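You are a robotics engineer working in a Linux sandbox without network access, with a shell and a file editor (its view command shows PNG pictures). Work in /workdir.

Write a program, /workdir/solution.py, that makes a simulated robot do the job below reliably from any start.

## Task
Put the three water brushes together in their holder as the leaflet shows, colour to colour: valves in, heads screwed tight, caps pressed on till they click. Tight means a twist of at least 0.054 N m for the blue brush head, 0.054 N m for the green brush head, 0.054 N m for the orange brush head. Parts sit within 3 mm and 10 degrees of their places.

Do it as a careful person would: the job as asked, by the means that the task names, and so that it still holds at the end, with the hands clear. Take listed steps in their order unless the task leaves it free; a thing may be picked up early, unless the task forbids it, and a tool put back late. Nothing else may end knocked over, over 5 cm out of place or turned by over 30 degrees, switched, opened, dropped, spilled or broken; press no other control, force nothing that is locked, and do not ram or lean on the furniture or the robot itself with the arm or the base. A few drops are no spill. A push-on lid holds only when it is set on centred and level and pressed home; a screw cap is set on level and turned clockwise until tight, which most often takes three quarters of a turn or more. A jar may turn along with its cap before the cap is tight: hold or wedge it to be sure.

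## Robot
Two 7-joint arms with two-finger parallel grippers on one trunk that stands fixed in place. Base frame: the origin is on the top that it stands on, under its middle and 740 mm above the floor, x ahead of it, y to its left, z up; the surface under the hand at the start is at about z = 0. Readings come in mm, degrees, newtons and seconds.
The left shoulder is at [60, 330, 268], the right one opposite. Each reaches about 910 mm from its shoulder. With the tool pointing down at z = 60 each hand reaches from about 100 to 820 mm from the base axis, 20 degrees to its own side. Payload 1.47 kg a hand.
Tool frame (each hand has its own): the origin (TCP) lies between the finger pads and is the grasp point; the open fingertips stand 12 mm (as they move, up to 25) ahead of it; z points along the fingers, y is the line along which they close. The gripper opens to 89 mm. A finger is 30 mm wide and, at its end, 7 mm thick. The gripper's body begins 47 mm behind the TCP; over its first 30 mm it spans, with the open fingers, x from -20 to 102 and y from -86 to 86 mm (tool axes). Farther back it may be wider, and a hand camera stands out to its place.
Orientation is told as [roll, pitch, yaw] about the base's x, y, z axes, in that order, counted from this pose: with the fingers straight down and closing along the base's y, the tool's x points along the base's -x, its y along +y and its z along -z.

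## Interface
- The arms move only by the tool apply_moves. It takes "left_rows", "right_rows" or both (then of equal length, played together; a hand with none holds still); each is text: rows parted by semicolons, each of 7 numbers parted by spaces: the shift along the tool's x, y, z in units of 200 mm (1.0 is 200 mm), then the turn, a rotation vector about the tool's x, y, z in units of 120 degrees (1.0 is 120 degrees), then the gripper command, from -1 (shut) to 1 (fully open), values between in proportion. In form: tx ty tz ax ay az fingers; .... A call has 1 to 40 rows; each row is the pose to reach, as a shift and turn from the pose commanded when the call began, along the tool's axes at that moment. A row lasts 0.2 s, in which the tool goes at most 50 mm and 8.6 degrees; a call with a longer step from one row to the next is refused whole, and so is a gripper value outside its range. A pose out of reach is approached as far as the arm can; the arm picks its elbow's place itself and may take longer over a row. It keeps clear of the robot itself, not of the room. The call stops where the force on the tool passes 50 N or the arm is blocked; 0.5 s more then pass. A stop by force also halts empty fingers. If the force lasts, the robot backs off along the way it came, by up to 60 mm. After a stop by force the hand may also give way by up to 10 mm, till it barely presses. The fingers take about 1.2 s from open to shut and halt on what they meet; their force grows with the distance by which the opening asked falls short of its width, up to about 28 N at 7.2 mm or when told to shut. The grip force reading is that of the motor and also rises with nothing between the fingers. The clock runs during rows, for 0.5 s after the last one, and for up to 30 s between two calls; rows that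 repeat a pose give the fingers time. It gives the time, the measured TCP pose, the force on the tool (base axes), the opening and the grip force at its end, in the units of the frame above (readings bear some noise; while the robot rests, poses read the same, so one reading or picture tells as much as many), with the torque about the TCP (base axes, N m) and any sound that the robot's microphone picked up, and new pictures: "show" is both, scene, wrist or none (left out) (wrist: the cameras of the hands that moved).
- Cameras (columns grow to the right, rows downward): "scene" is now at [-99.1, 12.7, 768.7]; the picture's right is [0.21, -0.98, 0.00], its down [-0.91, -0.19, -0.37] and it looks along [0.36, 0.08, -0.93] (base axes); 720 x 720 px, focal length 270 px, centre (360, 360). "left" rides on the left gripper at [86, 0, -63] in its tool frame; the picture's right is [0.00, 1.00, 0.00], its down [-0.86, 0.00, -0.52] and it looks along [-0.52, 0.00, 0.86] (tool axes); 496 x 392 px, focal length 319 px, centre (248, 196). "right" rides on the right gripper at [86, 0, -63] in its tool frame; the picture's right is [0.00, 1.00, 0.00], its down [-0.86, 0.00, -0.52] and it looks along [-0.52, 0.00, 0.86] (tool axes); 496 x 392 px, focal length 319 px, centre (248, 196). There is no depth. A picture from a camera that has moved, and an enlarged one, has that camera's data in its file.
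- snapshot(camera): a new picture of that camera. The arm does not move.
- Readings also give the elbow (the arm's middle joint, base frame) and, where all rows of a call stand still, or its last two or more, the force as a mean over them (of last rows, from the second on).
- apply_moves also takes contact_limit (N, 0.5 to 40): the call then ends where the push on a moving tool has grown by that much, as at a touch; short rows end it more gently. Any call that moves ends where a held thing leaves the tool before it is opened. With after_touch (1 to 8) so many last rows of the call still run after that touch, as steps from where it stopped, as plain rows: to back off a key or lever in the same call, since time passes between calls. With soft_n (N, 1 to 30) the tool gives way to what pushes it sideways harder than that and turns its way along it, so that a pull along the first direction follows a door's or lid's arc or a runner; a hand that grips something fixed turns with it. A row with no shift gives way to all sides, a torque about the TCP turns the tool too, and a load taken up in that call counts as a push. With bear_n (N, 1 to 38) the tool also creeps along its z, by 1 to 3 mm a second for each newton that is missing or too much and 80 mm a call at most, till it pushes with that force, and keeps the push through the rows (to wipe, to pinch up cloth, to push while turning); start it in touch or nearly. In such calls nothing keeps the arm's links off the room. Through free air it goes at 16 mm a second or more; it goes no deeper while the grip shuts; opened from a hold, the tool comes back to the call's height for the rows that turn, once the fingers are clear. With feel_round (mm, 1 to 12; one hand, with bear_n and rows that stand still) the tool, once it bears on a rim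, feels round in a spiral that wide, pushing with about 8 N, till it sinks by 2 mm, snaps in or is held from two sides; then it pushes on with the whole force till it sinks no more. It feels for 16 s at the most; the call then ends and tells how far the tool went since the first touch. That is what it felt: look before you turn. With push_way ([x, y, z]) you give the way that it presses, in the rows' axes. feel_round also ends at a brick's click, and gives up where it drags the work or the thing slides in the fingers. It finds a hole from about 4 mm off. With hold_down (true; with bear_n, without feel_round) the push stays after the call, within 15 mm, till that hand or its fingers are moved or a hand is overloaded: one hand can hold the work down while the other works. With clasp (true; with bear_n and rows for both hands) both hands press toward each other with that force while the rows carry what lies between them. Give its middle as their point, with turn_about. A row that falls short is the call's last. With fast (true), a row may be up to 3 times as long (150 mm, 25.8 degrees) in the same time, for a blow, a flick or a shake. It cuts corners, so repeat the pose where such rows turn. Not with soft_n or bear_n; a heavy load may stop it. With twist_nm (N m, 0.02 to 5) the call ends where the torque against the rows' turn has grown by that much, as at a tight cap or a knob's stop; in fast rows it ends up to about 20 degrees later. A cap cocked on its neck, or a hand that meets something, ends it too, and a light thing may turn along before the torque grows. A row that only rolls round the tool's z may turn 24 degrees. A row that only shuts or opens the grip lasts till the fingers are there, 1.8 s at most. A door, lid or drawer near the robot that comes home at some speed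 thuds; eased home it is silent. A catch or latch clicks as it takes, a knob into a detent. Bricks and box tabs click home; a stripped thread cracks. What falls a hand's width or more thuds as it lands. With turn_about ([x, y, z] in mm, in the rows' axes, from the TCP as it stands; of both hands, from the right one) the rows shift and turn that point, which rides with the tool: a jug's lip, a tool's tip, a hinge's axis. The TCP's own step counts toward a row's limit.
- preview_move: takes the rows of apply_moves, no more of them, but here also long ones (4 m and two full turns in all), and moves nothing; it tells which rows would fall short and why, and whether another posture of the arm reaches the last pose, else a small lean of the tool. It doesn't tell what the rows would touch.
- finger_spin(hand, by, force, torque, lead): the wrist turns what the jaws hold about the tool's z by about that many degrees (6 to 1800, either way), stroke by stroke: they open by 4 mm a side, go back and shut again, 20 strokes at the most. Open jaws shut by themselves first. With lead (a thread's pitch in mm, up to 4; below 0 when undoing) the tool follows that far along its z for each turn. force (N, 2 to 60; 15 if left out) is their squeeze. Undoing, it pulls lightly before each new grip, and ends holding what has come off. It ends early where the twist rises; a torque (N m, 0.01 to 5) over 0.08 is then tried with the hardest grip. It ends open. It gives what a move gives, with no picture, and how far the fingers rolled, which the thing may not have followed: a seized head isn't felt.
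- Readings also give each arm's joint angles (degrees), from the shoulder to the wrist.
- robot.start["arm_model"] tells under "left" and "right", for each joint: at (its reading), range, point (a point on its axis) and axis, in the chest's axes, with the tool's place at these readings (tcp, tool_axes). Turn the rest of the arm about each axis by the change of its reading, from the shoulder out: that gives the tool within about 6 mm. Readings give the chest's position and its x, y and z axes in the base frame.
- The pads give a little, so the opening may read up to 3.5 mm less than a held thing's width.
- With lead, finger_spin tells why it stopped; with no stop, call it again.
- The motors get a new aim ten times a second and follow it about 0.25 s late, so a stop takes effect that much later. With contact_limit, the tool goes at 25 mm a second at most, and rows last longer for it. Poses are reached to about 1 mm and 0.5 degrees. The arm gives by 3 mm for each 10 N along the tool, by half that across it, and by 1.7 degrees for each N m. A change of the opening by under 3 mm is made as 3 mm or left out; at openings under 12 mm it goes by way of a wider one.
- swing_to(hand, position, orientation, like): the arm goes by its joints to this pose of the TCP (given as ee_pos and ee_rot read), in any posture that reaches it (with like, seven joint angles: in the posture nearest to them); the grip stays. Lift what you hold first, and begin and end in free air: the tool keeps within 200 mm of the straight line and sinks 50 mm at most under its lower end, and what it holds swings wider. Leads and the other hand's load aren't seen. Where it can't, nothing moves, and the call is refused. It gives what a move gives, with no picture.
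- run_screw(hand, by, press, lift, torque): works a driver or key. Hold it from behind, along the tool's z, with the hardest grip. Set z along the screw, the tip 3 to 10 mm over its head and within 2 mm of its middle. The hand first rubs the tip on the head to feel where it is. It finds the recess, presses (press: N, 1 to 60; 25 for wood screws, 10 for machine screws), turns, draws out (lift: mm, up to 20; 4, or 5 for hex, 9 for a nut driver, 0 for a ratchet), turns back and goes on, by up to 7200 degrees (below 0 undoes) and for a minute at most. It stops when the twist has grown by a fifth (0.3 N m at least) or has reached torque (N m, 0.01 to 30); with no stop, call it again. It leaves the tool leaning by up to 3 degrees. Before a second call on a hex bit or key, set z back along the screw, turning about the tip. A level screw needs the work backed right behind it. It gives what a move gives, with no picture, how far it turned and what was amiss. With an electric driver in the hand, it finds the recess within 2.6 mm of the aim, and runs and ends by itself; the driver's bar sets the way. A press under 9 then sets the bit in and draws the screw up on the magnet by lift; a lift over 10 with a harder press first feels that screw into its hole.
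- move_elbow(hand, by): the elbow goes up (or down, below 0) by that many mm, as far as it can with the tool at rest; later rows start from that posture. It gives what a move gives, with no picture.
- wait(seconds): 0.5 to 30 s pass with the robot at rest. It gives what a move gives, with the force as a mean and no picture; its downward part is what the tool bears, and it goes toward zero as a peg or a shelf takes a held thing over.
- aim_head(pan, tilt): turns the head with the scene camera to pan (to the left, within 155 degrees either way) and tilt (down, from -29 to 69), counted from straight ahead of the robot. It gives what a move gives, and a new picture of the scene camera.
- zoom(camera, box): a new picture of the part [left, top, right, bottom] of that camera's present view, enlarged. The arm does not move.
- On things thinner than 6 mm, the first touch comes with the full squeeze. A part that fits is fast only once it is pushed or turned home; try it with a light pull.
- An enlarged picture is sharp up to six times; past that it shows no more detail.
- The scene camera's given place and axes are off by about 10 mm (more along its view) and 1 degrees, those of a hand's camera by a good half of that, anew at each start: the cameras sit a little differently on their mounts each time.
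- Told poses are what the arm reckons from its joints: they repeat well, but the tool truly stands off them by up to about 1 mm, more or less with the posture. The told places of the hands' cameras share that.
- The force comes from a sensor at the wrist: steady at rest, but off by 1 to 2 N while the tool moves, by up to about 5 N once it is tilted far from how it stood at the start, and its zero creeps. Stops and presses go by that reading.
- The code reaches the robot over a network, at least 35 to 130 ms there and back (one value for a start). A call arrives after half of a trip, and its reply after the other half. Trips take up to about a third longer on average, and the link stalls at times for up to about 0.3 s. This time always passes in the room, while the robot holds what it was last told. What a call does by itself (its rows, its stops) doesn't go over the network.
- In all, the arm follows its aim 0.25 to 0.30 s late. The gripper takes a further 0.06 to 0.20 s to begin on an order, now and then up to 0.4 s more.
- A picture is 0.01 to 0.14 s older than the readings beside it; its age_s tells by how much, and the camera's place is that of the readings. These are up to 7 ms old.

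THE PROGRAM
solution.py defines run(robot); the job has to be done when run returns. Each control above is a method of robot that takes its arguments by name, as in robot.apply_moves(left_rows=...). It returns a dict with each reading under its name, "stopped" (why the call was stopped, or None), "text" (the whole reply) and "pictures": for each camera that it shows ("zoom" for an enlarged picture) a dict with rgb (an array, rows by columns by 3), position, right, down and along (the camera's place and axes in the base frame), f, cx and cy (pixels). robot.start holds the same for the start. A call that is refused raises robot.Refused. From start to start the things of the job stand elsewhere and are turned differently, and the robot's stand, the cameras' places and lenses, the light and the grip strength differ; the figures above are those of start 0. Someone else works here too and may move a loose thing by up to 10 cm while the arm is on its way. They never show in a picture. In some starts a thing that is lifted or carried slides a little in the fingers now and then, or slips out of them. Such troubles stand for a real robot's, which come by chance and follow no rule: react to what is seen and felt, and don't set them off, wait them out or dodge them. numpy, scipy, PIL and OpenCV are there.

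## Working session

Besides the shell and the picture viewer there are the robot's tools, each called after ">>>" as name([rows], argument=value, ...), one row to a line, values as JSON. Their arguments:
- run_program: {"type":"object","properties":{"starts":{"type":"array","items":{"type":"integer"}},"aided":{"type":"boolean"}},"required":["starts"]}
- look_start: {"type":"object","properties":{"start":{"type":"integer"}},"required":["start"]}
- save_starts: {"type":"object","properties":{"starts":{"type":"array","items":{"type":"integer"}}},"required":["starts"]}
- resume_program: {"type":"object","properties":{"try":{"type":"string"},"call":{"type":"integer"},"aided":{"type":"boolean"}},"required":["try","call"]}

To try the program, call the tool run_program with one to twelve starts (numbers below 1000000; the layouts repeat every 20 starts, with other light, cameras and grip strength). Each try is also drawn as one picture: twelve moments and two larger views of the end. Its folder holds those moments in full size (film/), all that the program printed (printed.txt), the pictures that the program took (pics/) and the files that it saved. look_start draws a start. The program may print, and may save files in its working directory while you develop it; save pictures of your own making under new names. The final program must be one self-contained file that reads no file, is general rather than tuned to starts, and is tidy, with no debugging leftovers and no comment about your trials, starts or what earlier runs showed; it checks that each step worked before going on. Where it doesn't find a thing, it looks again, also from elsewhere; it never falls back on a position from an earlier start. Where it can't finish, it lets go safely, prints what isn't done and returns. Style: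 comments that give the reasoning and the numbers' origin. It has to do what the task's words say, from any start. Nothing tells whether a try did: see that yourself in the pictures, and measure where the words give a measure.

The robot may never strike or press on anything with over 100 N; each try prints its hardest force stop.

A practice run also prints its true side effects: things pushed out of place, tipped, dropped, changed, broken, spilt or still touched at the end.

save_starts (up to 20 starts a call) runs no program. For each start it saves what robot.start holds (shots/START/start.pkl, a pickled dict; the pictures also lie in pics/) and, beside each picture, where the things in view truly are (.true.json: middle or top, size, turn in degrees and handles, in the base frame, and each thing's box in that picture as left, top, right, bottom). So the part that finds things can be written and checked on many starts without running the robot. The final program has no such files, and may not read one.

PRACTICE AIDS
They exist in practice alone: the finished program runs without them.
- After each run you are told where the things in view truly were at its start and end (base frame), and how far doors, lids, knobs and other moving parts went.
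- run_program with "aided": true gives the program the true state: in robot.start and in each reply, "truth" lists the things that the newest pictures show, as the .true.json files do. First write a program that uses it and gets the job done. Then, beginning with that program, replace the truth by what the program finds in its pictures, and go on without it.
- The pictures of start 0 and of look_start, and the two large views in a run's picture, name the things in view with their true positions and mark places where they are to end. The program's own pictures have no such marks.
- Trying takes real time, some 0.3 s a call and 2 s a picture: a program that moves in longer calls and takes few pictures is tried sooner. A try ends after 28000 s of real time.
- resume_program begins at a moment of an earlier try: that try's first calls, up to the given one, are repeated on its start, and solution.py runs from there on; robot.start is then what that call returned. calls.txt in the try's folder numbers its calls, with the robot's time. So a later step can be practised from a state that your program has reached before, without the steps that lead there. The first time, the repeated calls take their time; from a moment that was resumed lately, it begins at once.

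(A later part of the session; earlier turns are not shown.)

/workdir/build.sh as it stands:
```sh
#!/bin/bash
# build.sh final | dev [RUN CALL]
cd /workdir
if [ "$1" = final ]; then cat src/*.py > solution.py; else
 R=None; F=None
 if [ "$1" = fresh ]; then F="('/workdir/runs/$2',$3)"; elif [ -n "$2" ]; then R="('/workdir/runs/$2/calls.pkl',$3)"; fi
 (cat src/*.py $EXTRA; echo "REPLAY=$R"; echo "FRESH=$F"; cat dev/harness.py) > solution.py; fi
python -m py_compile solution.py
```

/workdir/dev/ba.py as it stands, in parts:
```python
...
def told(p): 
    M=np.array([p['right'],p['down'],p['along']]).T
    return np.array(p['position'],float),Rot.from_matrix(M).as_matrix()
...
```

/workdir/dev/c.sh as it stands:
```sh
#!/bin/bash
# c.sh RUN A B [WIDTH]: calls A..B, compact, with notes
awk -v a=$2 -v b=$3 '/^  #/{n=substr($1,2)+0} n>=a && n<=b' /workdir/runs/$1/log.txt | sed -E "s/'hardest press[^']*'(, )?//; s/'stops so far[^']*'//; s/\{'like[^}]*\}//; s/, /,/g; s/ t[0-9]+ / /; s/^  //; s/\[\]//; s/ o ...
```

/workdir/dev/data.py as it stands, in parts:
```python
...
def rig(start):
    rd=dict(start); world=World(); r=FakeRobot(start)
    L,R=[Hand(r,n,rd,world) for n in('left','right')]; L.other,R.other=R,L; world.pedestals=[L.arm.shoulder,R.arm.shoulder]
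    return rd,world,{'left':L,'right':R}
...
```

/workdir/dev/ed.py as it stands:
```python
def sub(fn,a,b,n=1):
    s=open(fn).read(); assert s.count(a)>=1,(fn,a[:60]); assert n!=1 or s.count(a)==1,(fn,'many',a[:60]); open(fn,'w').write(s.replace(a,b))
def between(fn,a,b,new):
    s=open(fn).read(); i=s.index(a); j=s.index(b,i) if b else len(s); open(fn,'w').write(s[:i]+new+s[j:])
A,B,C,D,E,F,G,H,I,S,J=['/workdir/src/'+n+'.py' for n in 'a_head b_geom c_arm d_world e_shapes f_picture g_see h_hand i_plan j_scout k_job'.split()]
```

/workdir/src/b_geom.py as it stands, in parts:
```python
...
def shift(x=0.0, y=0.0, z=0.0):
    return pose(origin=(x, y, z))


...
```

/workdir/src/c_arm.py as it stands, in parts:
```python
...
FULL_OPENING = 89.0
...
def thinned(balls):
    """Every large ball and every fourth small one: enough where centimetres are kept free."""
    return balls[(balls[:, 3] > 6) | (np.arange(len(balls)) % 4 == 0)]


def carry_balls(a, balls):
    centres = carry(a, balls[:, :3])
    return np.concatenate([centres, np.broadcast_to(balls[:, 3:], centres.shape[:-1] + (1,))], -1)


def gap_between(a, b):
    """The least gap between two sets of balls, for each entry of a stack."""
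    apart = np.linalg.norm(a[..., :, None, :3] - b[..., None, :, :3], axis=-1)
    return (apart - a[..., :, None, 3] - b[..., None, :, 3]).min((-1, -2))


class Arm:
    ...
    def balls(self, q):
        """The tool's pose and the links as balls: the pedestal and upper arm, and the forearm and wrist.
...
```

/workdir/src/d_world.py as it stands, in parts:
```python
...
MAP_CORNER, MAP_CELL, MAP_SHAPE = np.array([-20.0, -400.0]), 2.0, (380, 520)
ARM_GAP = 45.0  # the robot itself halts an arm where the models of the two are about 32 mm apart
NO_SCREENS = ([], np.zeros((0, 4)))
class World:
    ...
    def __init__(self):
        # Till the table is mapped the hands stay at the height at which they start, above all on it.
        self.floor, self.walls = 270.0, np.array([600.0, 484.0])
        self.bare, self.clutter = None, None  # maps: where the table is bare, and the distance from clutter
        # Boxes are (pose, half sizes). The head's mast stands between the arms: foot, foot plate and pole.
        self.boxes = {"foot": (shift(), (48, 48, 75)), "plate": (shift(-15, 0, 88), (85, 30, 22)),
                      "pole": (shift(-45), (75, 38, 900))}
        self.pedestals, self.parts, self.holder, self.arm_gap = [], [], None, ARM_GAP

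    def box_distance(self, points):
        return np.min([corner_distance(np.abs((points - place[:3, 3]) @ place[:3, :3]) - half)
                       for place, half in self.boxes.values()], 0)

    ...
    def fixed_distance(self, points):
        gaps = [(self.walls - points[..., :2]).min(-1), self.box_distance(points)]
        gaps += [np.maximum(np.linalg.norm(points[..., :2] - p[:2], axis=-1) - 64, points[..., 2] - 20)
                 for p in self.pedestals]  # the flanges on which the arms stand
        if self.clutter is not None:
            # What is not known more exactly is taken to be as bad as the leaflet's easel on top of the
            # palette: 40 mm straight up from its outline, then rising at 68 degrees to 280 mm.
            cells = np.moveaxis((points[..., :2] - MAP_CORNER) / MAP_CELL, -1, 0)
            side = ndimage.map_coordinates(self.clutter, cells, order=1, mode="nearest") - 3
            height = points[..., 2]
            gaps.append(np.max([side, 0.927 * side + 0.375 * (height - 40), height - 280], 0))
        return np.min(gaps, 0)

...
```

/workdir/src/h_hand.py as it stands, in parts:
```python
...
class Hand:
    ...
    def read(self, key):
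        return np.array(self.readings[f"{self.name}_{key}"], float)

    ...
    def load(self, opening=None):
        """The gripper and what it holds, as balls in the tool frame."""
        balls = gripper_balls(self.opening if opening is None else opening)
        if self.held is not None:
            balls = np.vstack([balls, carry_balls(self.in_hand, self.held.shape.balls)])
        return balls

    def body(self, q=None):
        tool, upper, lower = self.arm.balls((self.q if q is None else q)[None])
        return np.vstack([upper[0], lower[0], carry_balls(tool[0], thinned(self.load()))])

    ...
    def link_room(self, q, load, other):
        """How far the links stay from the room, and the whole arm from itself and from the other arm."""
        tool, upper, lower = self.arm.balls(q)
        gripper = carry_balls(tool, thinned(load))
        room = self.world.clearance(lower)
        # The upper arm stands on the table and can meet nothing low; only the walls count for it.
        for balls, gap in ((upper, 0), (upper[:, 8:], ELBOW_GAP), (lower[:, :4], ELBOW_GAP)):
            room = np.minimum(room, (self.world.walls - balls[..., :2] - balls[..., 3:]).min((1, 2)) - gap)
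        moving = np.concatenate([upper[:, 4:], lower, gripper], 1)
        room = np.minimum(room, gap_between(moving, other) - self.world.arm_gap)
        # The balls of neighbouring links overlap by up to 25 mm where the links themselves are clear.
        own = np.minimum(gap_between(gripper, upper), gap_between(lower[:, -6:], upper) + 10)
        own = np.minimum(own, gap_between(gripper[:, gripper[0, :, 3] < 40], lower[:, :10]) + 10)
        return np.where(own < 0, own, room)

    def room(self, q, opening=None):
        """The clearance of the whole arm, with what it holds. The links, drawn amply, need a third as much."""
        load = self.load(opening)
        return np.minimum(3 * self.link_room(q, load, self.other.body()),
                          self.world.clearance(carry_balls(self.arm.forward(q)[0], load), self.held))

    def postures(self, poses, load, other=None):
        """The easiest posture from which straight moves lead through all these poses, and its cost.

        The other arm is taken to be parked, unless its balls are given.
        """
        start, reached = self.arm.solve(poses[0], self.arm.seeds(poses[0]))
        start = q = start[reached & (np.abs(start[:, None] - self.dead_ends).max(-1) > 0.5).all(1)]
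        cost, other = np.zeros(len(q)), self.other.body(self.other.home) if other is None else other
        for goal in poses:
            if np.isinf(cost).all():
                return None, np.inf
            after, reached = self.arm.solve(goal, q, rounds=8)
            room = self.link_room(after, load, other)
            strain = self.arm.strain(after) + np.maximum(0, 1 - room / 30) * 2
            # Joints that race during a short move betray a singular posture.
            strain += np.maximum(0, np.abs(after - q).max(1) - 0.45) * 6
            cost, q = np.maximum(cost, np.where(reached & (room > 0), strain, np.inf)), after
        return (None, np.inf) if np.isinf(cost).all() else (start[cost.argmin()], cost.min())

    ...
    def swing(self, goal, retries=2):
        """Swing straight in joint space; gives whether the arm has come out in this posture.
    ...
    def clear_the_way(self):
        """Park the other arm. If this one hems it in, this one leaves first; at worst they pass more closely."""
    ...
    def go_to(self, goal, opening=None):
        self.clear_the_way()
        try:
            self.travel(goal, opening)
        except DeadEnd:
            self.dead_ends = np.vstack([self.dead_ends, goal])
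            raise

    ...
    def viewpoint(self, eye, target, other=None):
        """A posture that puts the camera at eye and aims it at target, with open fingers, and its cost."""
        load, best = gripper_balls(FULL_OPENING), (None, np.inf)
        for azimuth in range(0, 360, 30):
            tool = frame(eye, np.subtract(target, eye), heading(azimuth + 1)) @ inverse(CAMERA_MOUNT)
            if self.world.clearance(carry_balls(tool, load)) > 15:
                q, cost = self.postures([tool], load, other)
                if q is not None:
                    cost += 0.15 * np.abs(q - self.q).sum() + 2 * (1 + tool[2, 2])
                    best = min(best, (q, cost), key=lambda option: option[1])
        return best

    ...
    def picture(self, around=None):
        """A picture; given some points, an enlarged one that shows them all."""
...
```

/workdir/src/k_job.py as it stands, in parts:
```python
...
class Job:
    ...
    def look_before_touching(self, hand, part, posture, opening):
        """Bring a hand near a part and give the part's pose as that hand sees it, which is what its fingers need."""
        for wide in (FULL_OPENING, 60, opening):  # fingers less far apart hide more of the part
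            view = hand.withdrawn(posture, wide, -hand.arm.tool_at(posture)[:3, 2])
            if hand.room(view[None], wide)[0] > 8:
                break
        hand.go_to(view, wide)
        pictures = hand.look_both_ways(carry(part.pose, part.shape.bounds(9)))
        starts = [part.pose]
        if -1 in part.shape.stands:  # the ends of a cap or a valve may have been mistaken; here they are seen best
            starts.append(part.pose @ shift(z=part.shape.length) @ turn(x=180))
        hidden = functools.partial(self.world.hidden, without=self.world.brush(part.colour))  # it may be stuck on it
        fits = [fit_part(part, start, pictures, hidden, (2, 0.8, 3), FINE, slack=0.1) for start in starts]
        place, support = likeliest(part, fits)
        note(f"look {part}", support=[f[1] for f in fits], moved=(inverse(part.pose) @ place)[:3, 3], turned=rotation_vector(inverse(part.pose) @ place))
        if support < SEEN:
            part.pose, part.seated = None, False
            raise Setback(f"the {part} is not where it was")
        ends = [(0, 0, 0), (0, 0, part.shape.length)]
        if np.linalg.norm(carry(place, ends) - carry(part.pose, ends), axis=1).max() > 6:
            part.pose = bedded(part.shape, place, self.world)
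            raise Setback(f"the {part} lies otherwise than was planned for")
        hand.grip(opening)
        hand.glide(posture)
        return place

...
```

```bash
cd /workdir; export OMP_NUM_THREADS=1; cat > dev/t28.py <<'E'
# which swings does the robot refuse? model gaps along accepted and refused swings
exec(open('/workdir/dev/data.py').read())
import sys
acc=[];ref=[]
for d in sorted(sum([glob.glob('/workdir/runs/'+g) for g in sys.argv[1:]],[])):
    rd=None
    with open(d+'/calls.pkl','rb') as f:
        n=-1
        while True:
            try: name,kw,r=pickle.load(f)
            except Exception: break
            n+=1
            if rd is None:
                for p in r['pictures'].values(): p['rgb']=cv2.imdecode(p['rgb'],1)
                rd,w,H=rig(r); w.floor=0; continue
            if name=='swing_to':
                h=H[kw['hand']]; q=np.linspace(h.q,np.radians(kw['like']),8)
                tool,up,lo=h.arm.balls(q); g=carry_balls(tool,thinned(h.load()))
                row=[gap_between(g,up).min(),gap_between(lo[:,-6:],up).min(),gap_between(g[:,g[0,:,3]<40],lo[:,:10]).min(),(w.box_distance(lo[...,:3])-lo[...,3]).min(),(w.box_distance(g[...,:3])-g[...,3]).min(),(w.box_distance(up[:,4:,:3])-up[:,4:,3]).min(),gap_between(np.concatenate([up[:,4:],lo,g],1),h.other.body()).min()]
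                if isinstance(r,str): ref.append(row); print(os.path.basename(d),n,h.name[0],np.round(row).astype(int).tolist(),np.round(kw['like']).astype(int).tolist(),r[:25])
                else: acc.append(row)
            if isinstance(r,dict): rd.update(r)
print('grip-upper, wrist-upper, grip-fore, lower-mast, grip-mast, upper-mast, other'); print(len(acc)); print(np.percentile(acc,[0,0.3,1,3,10],axis=0).round())
E
python dev/t28.py '017*' '018*' '021*' | cut -c1-130 | awk '!s[$4$5$6$7$8]++' | tail -36
python - <<'E'
import cv2,numpy as np,glob
ims=[cv2.imread(f)[60:600,300:720] for n in (100,101,102,103,104,105) for f in glob.glob(f'/workdir/shots/{n}/pics/*scene.png')]
cv2.imwrite('/workdir/pics/m.png',cv2.resize(np.vstack([np.hstack(ims[:3]),np.hstack(ims[3:6])]),None,fx=0.85,fy=0.85))
E
```

```text
018_start15 71 r [1, 108, 99, 105, 205, 101, 362] [-9, -35, 15, 148, 14, 115, -3] it found no way there; no
018_start15 72 r [1, 108, 137, 105, 312, 101, 362] [-31, -35, 10, 155, 9, 102, 55] it found no way there; no
018_start15 73 r [1, 108, 144, 105, 321, 101, 362] [-43, -35, 7, 158, 6, 95, 85] it found no way there; no
018_start15 1165 l [5, 106, 135, 62, 309, 84, 327] [-40, -54, 7, 155, 13, 102, 77] it found no way there; no
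018_start15 1167 l [5, 118, 135, 62, 309, 83, 327] [-40, -54, 7, 155, 13, 102, 77] it found no way there; no
018_start15 1169 l [5, 125, 135, 62, 309, 83, 327] [-40, -54, 7, 155, 13, 102, 77] it found no way there; no
018_start15 1578 r [8, 138, 108, 134, 304, 145, 401] [-34, -33, -1, 154, 4, 106, 134] it found no way there; no
018_start15 1580 r [8, 138, 120, 134, 304, 145, 401] [-34, -33, -1, 154, 4, 106, 134] it found no way there; no
018_start15 1584 r [86, 221, -9, 103, 172, 195, 402] [67, -54, 17, 101, -31, 168, 116] it found no way there; no
018_start15 1586 r [88, 232, -9, 107, 171, 203, 407] [67, -54, 17, 101, -31, 168, 116] it found no way there; no
018_start15 1588 r [89, 235, -9, 128, 188, 207, 432] [67, -54, 17, 101, -31, 168, 116] it found no way there; no
018_start15 3118 l [0, 140, 116, 57, 294, 74, 322] [-41, -54, 9, 147, 14, 112, 75] it found no way there; no
018_start15 3120 l [0, 152, 116, 57, 294, 76, 322] [-41, -54, 9, 147, 14, 112, 75] it found no way there; no
018_start15 3122 l [0, 157, 116, 57, 294, 78, 322] [-41, -54, 9, 147, 14, 112, 75] it found no way there; no
018_start5 184 r [18, 49, 54, 18, 58, 211, 214] [103, -57, 92, 164, -48, 118, -35] it found no way there; no
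018_start5 186 r [17, 49, 75, 137, 93, 226, 220] [103, -57, 92, 164, -48, 118, -35] it found no way there; no
018_start6 211 l [55, 73, 169, 28, 79, 194, 255] [15, -36, 59, 163, 18, 68, 140] it found no way there; no
018_start6 531 l [32, 14, 137, 25, 107, 200, 245] [39, -28, 61, 172, -40, 101, 52] it found no way there; no
018_start6 533 l [32, 14, 137, 25, 108, 201, 260] [39, -28, 61, 172, -40, 101, 52] it found no way there; no
018_start6 535 l [32, 14, 137, 30, 119, 201, 284] [39, -28, 61, 172, -40, 101, 52] it found no way there; no
021_start10 570 r [10, 10, 90, 97, 18, 194, 89] [2, -56, 51, 170, -126, -45, 44] it found no way there; no
021_start10 572 r [10, 10, 128, 97, 18, 194, 90] [2, -56, 51, 170, -126, -45, 44] it found no way there; no
021_start10 574 r [10, 10, 145, 97, 20, 194, 89] [2, -56, 51, 170, -126, -45, 44] it found no way there; no
021_start10 580 r [0, 45, 103, 105, 20, 194, 97] [-1, -57, 11, 157, -137, -77, 18] it found no way there; no
021_start10 581 r [30, 45, 125, 105, 20, 194, 97] [4, -57, 23, 160, -133, -65, 31] it found no way there; no
021_start10 583 r [32, 54, 125, 123, 34, 194, 100] [4, -57, 23, 160, -133, -65, 31] it found no way there; no
021_start10 586 r [4, 54, 85, 122, 34, 194, 79] [-8, -57, -10, 157, -139, -86, -14] it found no way there; no
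021_start10 587 r [12, 54, 113, 122, 34, 194, 79] [0, -57, 9, 159, -135, -73, 12] it found no way there; no
021_start10 588 r [29, 54, 124, 122, 34, 194, 79] [4, -56, 19, 160, -133, -66, 26] it found no way there; no
grip-upper, wrist-upper, grip-fore, lower-mast, grip-mast, upper-mast, other
4671
[[  0.  20. -10. -19.   6. -11.  39.]
 [ 11.  43.  10.   5.  17.  53.  51.]
 [ 28.  72.  61.  13.  27.  93.  56.]
 [ 52.  96.  94.  26.  36. 122.  66.]
 [ 85. 117. 108.  54.  87. 170.  97.]]
```

View /workdir/pics/m.png

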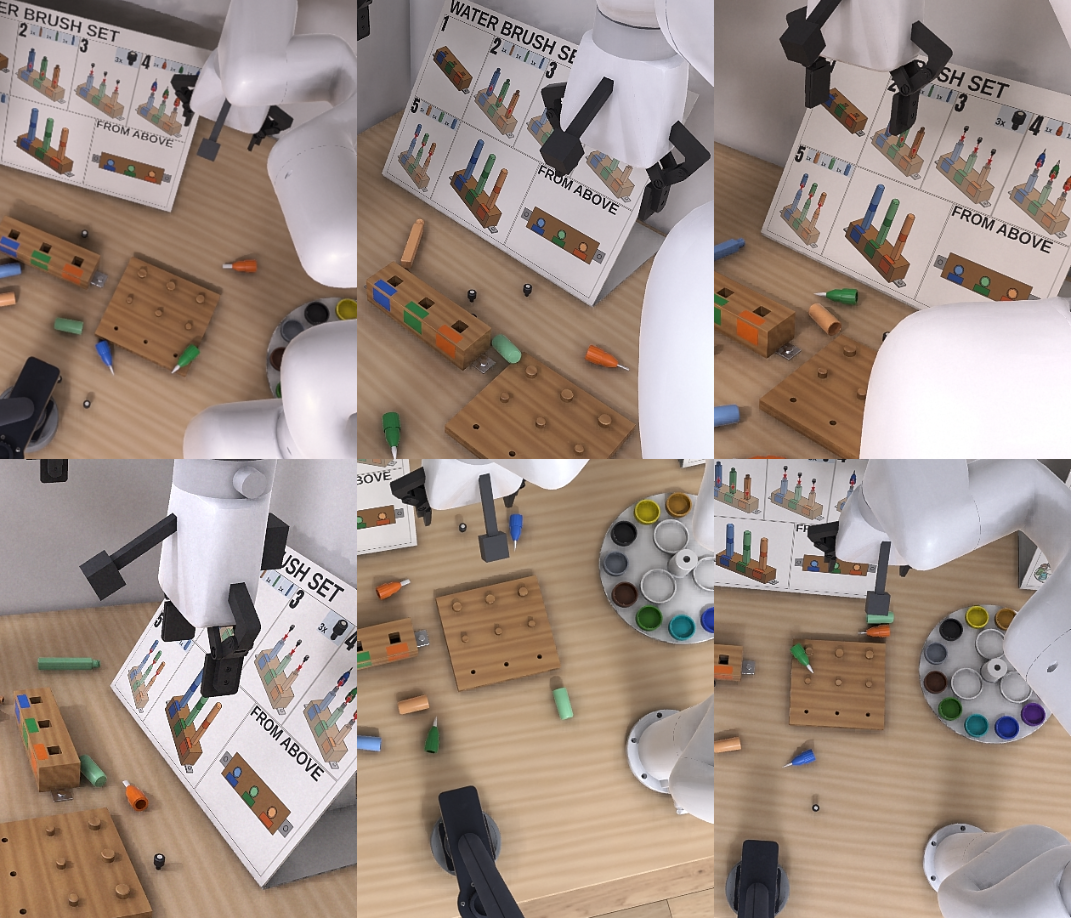

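```bash
cd /workdir; cat > solution.py <<'E'
import cv2, numpy as np
def run(robot):
    p = robot.aim_head(pan=-62, tilt=30)["pictures"]["scene"]
    cv2.imwrite("side.png", np.asarray(p["rgb"])[..., ::-1])
    import pickle; pickle.dump({k: v for k, v in p.items() if k != "rgb"}, open("side.pkl", "wb"))
E
```

```text
(no output)
```

>>> run_program(starts=[10,3], aided=true)

```text
start 10: the program crashed; ended at 0 s after 1 calls; force stops 0; side effects: none; picture: runs/022_start10/film.png
truly, at the start (base frame, mm): blue brush barrel middle [342.0, 350.0, 8.0], turned -106.0 degrees; flow valve middle [230.0, 252.0, 9.0], turned 160.0 degrees; green brush barrel middle [393.0, 415.0, 8.0], turned -65.0 degrees; flow valve middle [360.0, -208.0, 9.0], turned 119.0 degrees; orange brush barrel middle [271.0, 185.0, 8.0], turned -65.0 degrees; flow valve middle [429.0, 154.0, 9.0], turned -163.0 degrees; blue brush head middle [309.0, 106.0, 8.0], turned -105.0 degrees; blue brush cap middle [267.0, 49.0, 10.0], turned -114.0 degrees; green brush head middle [245.0, -25.0, 8.0], turned 160.0 degrees; green brush cap middle [231.0, -98.0, 10.0], turned -48.0 degrees; orange brush head middle [369.0, 19.0, 8.0], turned -125.0 degrees; orange brush cap middle [437.0, 60.0, 10.0], turned 145.0 degrees; peg board middle [345.0, -75.0, 11.0], turned -90.0 degrees; water brush leaflet middle [608.0, 180.0, 133.0], turned -81.0 degrees; palette disc middle [385.0, -378.0, 18.0], turned -90.0 degrees
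truly, at the end (base frame, mm): blue brush barrel middle [342.0, 350.0, 8.0], turned -106.0 degrees; flow valve middle [230.0, 252.0, 9.0], turned 160.0 degrees; green brush barrel middle [393.0, 415.0, 8.0], turned -65.0 degrees; flow valve middle [360.0, -208.0, 9.0], turned 119.0 degrees; orange brush barrel middle [271.0, 185.0, 8.0], turned -65.0 degrees; flow valve middle [429.0, 154.0, 9.0], turned -163.0 degrees; blue brush head middle [309.0, 106.0, 8.0], turned -105.0 degrees; blue brush cap middle [267.0, 49.0, 10.0], turned -114.0 degrees; green brush head middle [245.0, -25.0, 8.0], turned 160.0 degrees; green brush cap middle [231.0, -98.0, 10.0], turned -48.0 degrees; orange brush head middle [369.0, 19.0, 8.0], turned -125.0 degrees; orange brush cap middle [437.0, 60.0, 10.0], turned 145.0 degrees; peg board middle [345.0, -75.0, 11.0], turned -90.0 degrees; water brush leaflet middle [608.0, 180.0, 133.0], turned -81.0 degrees; palette disc middle [385.0, -378.0, 18.0], turned -90.0 degrees
Traceback (most recent call last):
  File "solution.py", line 3, in run
    p = robot.aim_head(pan=-62, tilt=30)["pictures"]["scene"]
        ~~~~~~~~~~~~~~^^^^^^^^^^^^^^^^^^
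Refused: no such method

start 3: the program crashed; ended at 0 s after 1 calls; force stops 0; side effects: none; picture: runs/022_start3/film.png
truly, at the start (base frame, mm): blue brush barrel middle [246.0, 353.0, 8.0], turned -105.0 degrees; flow valve middle [125.0, -71.0, 9.0], turned 113.0 degrees; green brush barrel middle [446.0, 338.0, 8.0], turned -101.0 degrees; flow valve middle [441.0, -99.0, 9.0], turned 78.0 degrees; orange brush barrel middle [285.0, 279.0, 8.0], turned -119.0 degrees; flow valve middle [177.0, 71.0, 9.0], turned -27.0 degrees; blue brush head middle [217.0, -36.0, 8.0], turned 18.0 degrees; blue brush cap middle [265.0, -194.0, 10.0], turned 47.0 degrees; green brush head middle [198.0, 4.0, 8.0], turned -60.0 degrees; green brush cap middle [410.0, 68.0, 10.0], turned 15.0 degrees; orange brush head middle [449.0, 20.0, 8.0], turned -177.0 degrees; orange brush cap middle [294.0, 235.0, 10.0], turned 35.0 degrees; water brush leaflet middle [610.0, 68.0, 133.0], turned -84.0 degrees; peg board middle [335.0, -86.0, 11.0], turned -89.0 degrees; palette disc middle [385.0, -378.0, 18.0], turned -90.0 degrees
truly, at the end (base frame, mm): blue brush barrel middle [246.0, 353.0, 8.0], turned -105.0 degrees; flow valve middle [125.0, -71.0, 9.0], turned 113.0 degrees; green brush barrel middle [446.0, 338.0, 8.0], turned -101.0 degrees; flow valve middle [441.0, -99.0, 9.0], turned 78.0 degrees; orange brush barrel middle [285.0, 279.0, 8.0], turned -119.0 degrees; flow valve middle [177.0, 71.0, 9.0], turned -27.0 degrees; blue brush head middle [217.0, -36.0, 8.0], turned 18.0 degrees; blue brush cap middle [265.0, -194.0, 10.0], turned 47.0 degrees; green brush head middle [198.0, 4.0, 8.0], turned -60.0 degrees; green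 brush cap middle [410.0, 68.0, 10.0], turned 15.0 degrees; orange brush head middle [449.0, 20.0, 8.0], turned -177.0 degrees; orange brush cap middle [294.0, 235.0, 10.0], turned 35.0 degrees; water brush leaflet middle [610.0, 68.0, 133.0], turned -84.0 degrees; peg board middle [335.0, -86.0, 11.0], turned -89.0 degrees; palette disc middle [385.0, -378.0, 18.0], turned -90.0 degrees
Traceback (most recent call last):
  File "solution.py", line 3, in run
    p = robot.aim_head(pan=-62, tilt=30)["pictures"]["scene"]
        ~~~~~~~~~~~~~~^^^^^^^^^^^^^^^^^^
Refused: no such method
```

```bash
cd /workdir; ./build.sh dev; python - <<'E'
import cv2,numpy as np,glob
cv2.imwrite('/workdir/pics/m.png',np.hstack([cv2.imread(f)[130:620,60:660] for f in sorted(glob.glob('/workdir/runs/022*/side.png'))]))
E
```

```text
Traceback (most recent call last):
  File "<stdin>", line 2, in <module>
ValueError: need at least one array to concatenate
```

View /workdir/pics/m.png

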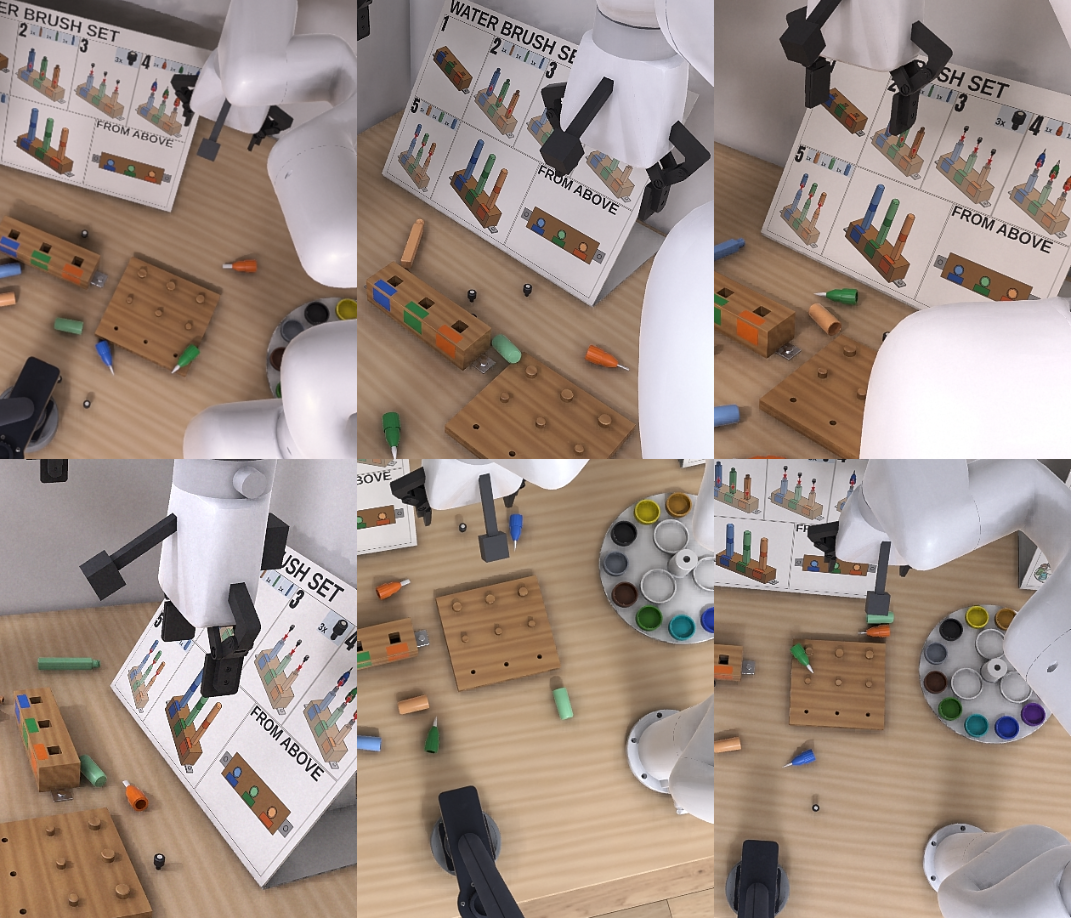

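```bash
cd /workdir; cat > dev/x6.py <<'E'
def run(robot):
    job = Job(robot); h = job.hands[1]
    for k, (eye, aim) in enumerate((((420, -60, 520), (400, -700, 230)), ((180, -300, 600), (520, -700, 230)))):
        q, _ = h.viewpoint(np.array(eye, float), aim)
        if q is not None:
            h.go_to(q, FULL_OPENING); p = h.picture(); cv2.imwrite(f"side{k}.png", p.rgb[..., ::-1]); print(np.round(p.told[:3], 2).tolist())
E
EXTRA=dev/x6.py ./build.sh dev
```

```text
(no output)
```

>>> run_program(starts=[10,4], aided=true)

```text
start 10: the program ran to its end; ended at 14 s after 8 calls; force stops 0; side effects: none; picture: runs/023_start10/film.png
truly, at the start (base frame, mm): blue brush barrel middle [342.0, 350.0, 8.0], turned -106.0 degrees; flow valve middle [230.0, 252.0, 9.0], turned 160.0 degrees; green brush barrel middle [393.0, 415.0, 8.0], turned -65.0 degrees; flow valve middle [360.0, -208.0, 9.0], turned 119.0 degrees; orange brush barrel middle [271.0, 185.0, 8.0], turned -65.0 degrees; flow valve middle [429.0, 154.0, 9.0], turned -163.0 degrees; blue brush head middle [309.0, 106.0, 8.0], turned -105.0 degrees; blue brush cap middle [267.0, 49.0, 10.0], turned -114.0 degrees; green brush head middle [245.0, -25.0, 8.0], turned 160.0 degrees; green brush cap middle [231.0, -98.0, 10.0], turned -48.0 degrees; orange brush head middle [369.0, 19.0, 8.0], turned -125.0 degrees; orange brush cap middle [437.0, 60.0, 10.0], turned 145.0 degrees; peg board middle [345.0, -75.0, 11.0], turned -90.0 degrees; water brush leaflet middle [608.0, 180.0, 133.0], turned -81.0 degrees; palette disc middle [385.0, -378.0, 18.0], turned -90.0 degrees
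truly, at the end (base frame, mm): blue brush barrel middle [342.0, 350.0, 8.0], turned -106.0 degrees; flow valve middle [230.0, 252.0, 9.0], turned 160.0 degrees; green brush barrel middle [393.0, 415.0, 8.0], turned -65.0 degrees; flow valve middle [360.0, -208.0, 9.0], turned 119.0 degrees; orange brush barrel middle [271.0, 185.0, 8.0], turned -65.0 degrees; flow valve middle [429.0, 154.0, 9.0], turned -163.0 degrees; blue brush head middle [309.0, 106.0, 8.0], turned -105.0 degrees; blue brush cap middle [267.0, 49.0, 10.0], turned -114.0 degrees; green brush head middle [245.0, -25.0, 8.0], turned 160.0 degrees; green brush cap middle [231.0, -98.0, 10.0], turned -48.0 degrees; orange brush head middle [369.0, 19.0, 8.0], turned -125.0 degrees; orange brush cap middle [437.0, 60.0, 10.0], turned 145.0 degrees
[ WARN:0@9.129] global loadsave.cpp:1063 imwrite_ Unsupported depth image for selected encoder is fallbacked to CV_8U.
[[0.98, -0.22, -0.03, 420.48], [-0.12, -0.4, -0.91, -60.55], [0.19, 0.89, -0.41, 520.09]]
[[0.66, 0.53, 0.53, 180.07], [0.73, -0.29, -0.62, -300.39], [-0.18, 0.8, -0.57, 599.64]]
cpu 1 MB 103

start 4: the program ran to its end; ended at 13 s after 7 calls; force stops 0; side effects: none; picture: runs/023_start4/film.png
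truly, at the start (base frame, mm): blue brush barrel middle [254.0, 288.0, 8.0], turned -96.0 degrees; flow valve middle [375.0, 169.0, 9.0], turned 107.0 degrees; green brush barrel middle [267.0, 372.0, 8.0], turned -127.0 degrees; flow valve middle [192.0, 206.0, 9.0], turned 65.0 degrees; orange brush barrel middle [294.0, 224.0, 8.0], turned -118.0 degrees; flow valve middle [472.0, -113.0, 9.0], turned -147.0 degrees; blue brush head middle [445.0, -192.0, 8.0], turned -106.0 degrees; blue brush cap middle [175.0, 109.0, 10.0], turned 161.0 degrees; green brush head middle [165.0, 7.0, 8.0], turned 68.0 degrees; green brush cap middle [165.0, -194.0, 10.0], turned -89.0 degrees; orange brush head middle [403.0, 14.0, 8.0], turned 13.0 degrees; orange brush cap middle [215.0, 27.0, 10.0], turned -179.0 degrees; water brush leaflet middle [572.0, 166.0, 133.0], turned -94.0 degrees; peg board middle [295.0, -125.0, 11.0], turned -90.0 degrees
truly, at the end (base frame, mm): blue brush barrel middle [254.0, 288.0, 8.0], turned -96.0 degrees; flow valve middle [375.0, 169.0, 9.0], turned 107.0 degrees; green brush barrel middle [267.0, 372.0, 8.0], turned -127.0 degrees; flow valve middle [192.0, 206.0, 9.0], turned 65.0 degrees; orange brush barrel middle [294.0, 224.0, 8.0], turned -118.0 degrees; flow valve middle [472.0, -113.0, 9.0], turned -147.0 degrees; blue brush head middle [445.0, -192.0, 8.0], turned -106.0 degrees; blue brush cap middle [175.0, 109.0, 10.0], turned 161.0 degrees; green brush head middle [165.0, 7.0, 8.0], turned 68.0 degrees; green brush cap middle [165.0, -194.0, 10.0], turned -89.0 degrees; orange brush head middle [403.0, 14.0, 8.0], turned 13.0 degrees; orange brush cap middle [215.0, 27.0, 10.0], turned -179.0 degrees
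[ WARN:0@8.678] global loadsave.cpp:1063 imwrite_ Unsupported depth image for selected encoder is fallbacked to CV_8U.
[[0.98, -0.22, -0.03, 420.18], [-0.12, -0.4, -0.91, -59.17], [0.19, 0.89, -0.42, 520.58]]
[[0.67, 0.53, 0.53, 179.84], [0.73, -0.29, -0.62, -300.18], [-0.17, 0.8, -0.58, 600.22]]
cpu 2 MB 103
```

```bash
cd /workdir; ./build.sh dev; python - <<'E'
import cv2,numpy as np,glob
ims=[cv2.imread(f) for f in sorted(glob.glob('/workdir/runs/023*/side*.png'))]; print(len(ims))
while len(ims)<4: ims.append(ims[0]*0)
cv2.imwrite('/workdir/pics/m.png',np.vstack([np.hstack(ims[:2]),np.hstack(ims[2:4])]))
E
```

```text
4
```

View /workdir/pics/m.png

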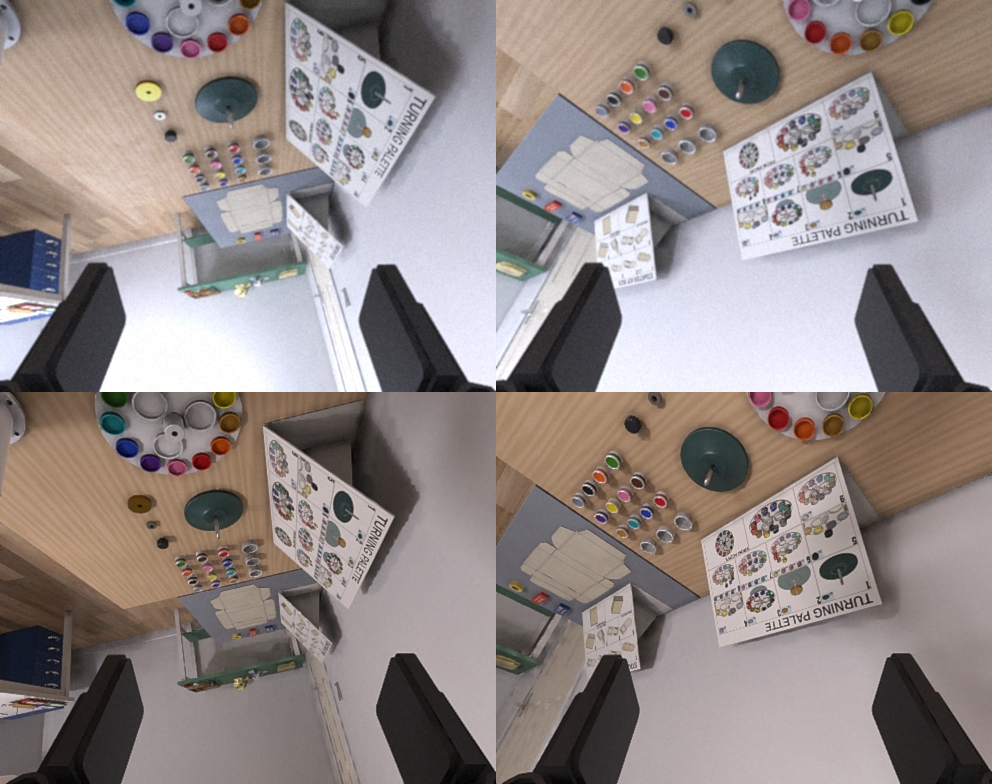

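```bash
cd /workdir; python - <<'E'
exec(open('/workdir/dev/ed.py').read())
sub(D,'''                      "pole": (shift(-45), (75, 38, 900))}
''','''                      "pole": (shift(-45), (75, 38, 900))}
        # Right of the map lies another job, with an easel of its own.
        self.boxes["next job"] = (shift(y=MAP_CORNER[1] - 1030), (1000, 1000, TALLEST))
''')
sub(D,'''ARM_GAP = 45.0 ''','''TALLEST = 280.0  # of the things on the table: a leaflet's easel, with 15 mm to spare
ARM_GAP = 45.0 ''')
sub(D,'''then rising at 68 degrees to 280 mm.''','''then rising at 68 degrees.''')
sub(D,'''height - 280], 0))''','''height - TALLEST], 0))''')
between(H,'''        # The balls of neighbouring links overlap''','''    def room(self''','''        # These are about the least gaps within the arm at which the robot still finds a way for a swing.
        own = np.minimum(gap_between(gripper, upper), gap_between(lower[:, -6:], upper) - 15)
        own = np.minimum(own, gap_between(gripper[:, gripper[0, :, 3] < 40], lower[:, :10]) + 5)
        return np.minimum(room, own / 3)

''')
sub(H,'def postures(self, poses, load, other=None):','def postures(self, poses, load, other=None, least_room=0.0):')
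sub(H,'np.where(reached & (room > 0), strain, np.inf)','np.where(reached & (room > least_room), strain, np.inf)')
sub(H,'q, cost = self.postures([tool], load, other)','q, cost = self.postures([tool], load, other, least_room=9)')
sub(J,'''        for wide in (FULL_OPENING, 60, opening):''','''        hand.clear_the_way()
        for wide in (FULL_OPENING, 60, opening):''')
E
./build.sh dev; cat dev/t15.py | head -30; nproc; free -g | head -2; grep -n "aside\|^\* look\|Setback" runs/021_start10/log.txt | sed -n 1,6p | cut -c1-60
```

```text
exec(open('/workdir/dev/data.py').read())
import sys,time
def setup(n):
    world,H,W,Z,T=loadw(n); P,keep,log=pickle.load(open(f'/tmp/q{n}.pkl','rb'))
    for kind,c,P0 in P:
        part=Part(kind,c); part.pose=bedded(part.shape,P0,world); world.parts.append(part)
    world.parts.sort(key=lambda p:('barrel','valve','head','cap').index(p.kind))
    return world,list(H.values())
def seat_of(world,part): return world.holder@shift(0,(COLOURS.index(part.colour)-1)*58,part.shape.seat-32)
def one(n):
    world,hands=setup(n); t0=time.time(); out=[]; bad=[]; old=[p.pose for p in world.parts]
    for part in world.parts:
        g=plan_grasp(part,hands,seat_of(world,part))
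        if g is None or g.cost>8: bad.append(part)
        out.append('--' if g is None else f"{g.hand.name[0]}{np.degrees(np.arccos(-g.tool[2,2])):.0f}{'+' if g.tool[2,0]<=0 else '-'}{g.cost:.1f}")
        part.pose=seat_of(world,part)
    for p,o in zip(world.parts,old): p.pose=o
    r=f'{n} '+' '.join(out)+f' {time.time()-t0:.0f}s'
    for part in bad:
        g=plan_grasp(part,hands); r+=f"\n      {part} at {part.middle.round()} tilt {tilt_of(part.pose):.0f} any grasp: {None if g is None else round(g.cost,1)}"
    return r
if __name__=='__main__':
    from multiprocessing import Pool
    cv2.setNumThreads(1)
    for r in Pool(2).imap(one,eval(sys.argv[1])): print(r,flush=True)
2
               total        used        free      shared  buff/cache   available
Mem:               3           0           3           0           0           3
85:* look valve of the blue brush support=[0.98, 0.75] moved
92:* aside valve of the blue brush at=[380.0, 391.0, 5.95] a
143:* look valve of the blue brush support=[0.79, 0.46] move
150:* aside valve of the blue brush at=[380.0, 391.0, 5.95] 
201:* look valve of the blue brush support=[0.84, 0.49] move
256:* look orange head support=[0.81] moved=[-1.52, 0.05, -0
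```

```bash
cd /workdir; export OMP_NUM_THREADS=1; (python dev/t15.py 'range(20)' > /tmp/t15.out 2>&1 &); dev/c.sh 021_start10 78 100 120 | grep -v zoom; python dev/cases.py 021_start10 'look valve' 0 200
```

```text
#78 apply_ l [492.3,76.5,81.6] [-0.6,59.9,-122.1] F [0.0,-0.3,0.7] Tz 0.03 w 24.1 q [61,36,-10,106,-51,75,141] 
* look valve blue brush support=[0.98,0.75] moved=[0.6,-0.3,0.01] turned=[0.02,1.67,-0.0]
#79 apply_ l [491.9,76.2,81.8] [-0.5,59.9,-122.2] F [0.0,-0.1,0.6] Tz 0.01 w 24.1 q [61,36,-10,106,-51,75,141] 
#80 apply_ l [491.8,76.3,52.4] [0.0,61.8,-121.7] F [0.4,-0.2,-0.2] Tz 0.07 w 23.8 q [61,40,-10,105,-52,74,144] 
#81 apply_ l [491.5,76.7,32.1] [-0.1,61.8,-121.8] F [0.5,-0.2,0.3] Tz 0.09 w 23.8 q [61,43,-10,104,-52,73,145] {'contact
#82 apply_ l [491.5,76.6,26.1] [0.0,61.7,-121.7] F [0.6,-0.3,0.1] Tz 0.11 w 24.1 q [61,44,-10,104,-52,73,146] {'contact_
#83 apply_ l [491.4,76.7,26.1] [-0.1,61.7,-121.7] F [0.7,-0.1,0.3] Tz 0.11 w 11.5 q [61,44,-10,104,-52,73,146] 
#84 apply_ l [490.9,76.7,81.6] [-0.2,61.8,-121.8] F [0.5,-0.4,0.4] Tz 0.1 w 11.5 q [62,37,-10,106,-52,76,142] 
* aside valve blue brush at=[380.0,391.0,5.95] axis=[0.0,1.0,0.0]
#85 apply_ l [491.0,76.7,121.7] [-0.1,61.7,-121.8] F [0.1,-0.6,0.1] Tz 0.06 w 11.5 q [62,32,-10,107,-52,79,138] 
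#86 swing_ l [480.3,249.0,254.7] [-43.9,-2.3,167.8] F [0.5,-0.5,0.2] Tz 0.06 w 11.5 q [43,1,-11,118,-40,83,32] 
#87 swing_ l [380.2,382.6,344.0] [0.1,-29.8,90.0] F [0.0,-0.1,0.6] Tz 0.0 w 11.5 q [12,-29,0,129,-29,88,-75] 
#88 swing_ l [380.0,382.5,83.9] [-0.2,-30.1,90.3] F [0.0,-0.3,0.6] Tz 0.01 w 11.5 q [8,-8,-2,155,-44,46,-49] 
#89 apply_ l [380.3,382.3,42.6] [-0.2,-30.2,90.3] F [0.6,-0.1,0.1] Tz 0.05 w 11.5 q [7,0,-3,154,-51,40,-41] 
#90 apply_ l [380.6,382.6,29.6] [-0.2,-30.2,90.3] F [0.4,0.3,0.7] Tz 0.02 w 11.5 q [7,3,-3,154,-53,38,-38] {'contact_lim
#91 apply_ l [380.6,382.6,29.7] [-0.2,-30.2,90.3] F [0.7,0.3,0.8] Tz 0.03 w 21.6 q [7,3,-3,154,-53,38,-38] 
#92 apply_ l [380.1,382.0,83.9] [0.1,-29.9,90.0] F [0.5,-0.3,0.1] Tz 0.03 w 21.6 q [8,-8,-2,155,-44,46,-49] 
#93 apply_ l [380.2,382.9,83.8] [0.2,-30.0,90.0] F [0.5,-0.7,0.0] Tz 0.03 w 88.9 q [8,-8,-2,155,-44,46,-49] 
#94 swing_ l [375.8,401.1,127.9] [-22.8,2.2,-162.8] F [0.0,-0.7,0.1] Tz -0.02 w 88.9 q [-1,-16,1,152,-28,52,37] 
#95 swing_ l [367.9,404.5,172.3] [2.7,13.5,-57.4] F [0.2,-0.2,0.4] Tz 0.0 w 88.9 q [-12,-24,6,150,-13,58,123] 
#97 swing_ l [409.2,345.3,160.4] [-10.0,-2.6,144.7] F [0.2,-0.4,0.3] Tz 0.02 w 88.9 q [2,-20,1,150,-13,48,-24] 
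#99 swing_ l [421.6,326.1,232.2] [-15.4,9.4,-138.7] F [0.4,-0.2,0.2] Tz 0.01 w 88.9 q [6,-16,4,133,-17,70,59] 
#100 swing_ l [416.1,304.4,315.7] [8.0,26.5,-54.8] F [0.3,-0.8,0.1] Tz 0.0 w 88.9 q [8,-12,10,116,-20,92,143] 
7
```

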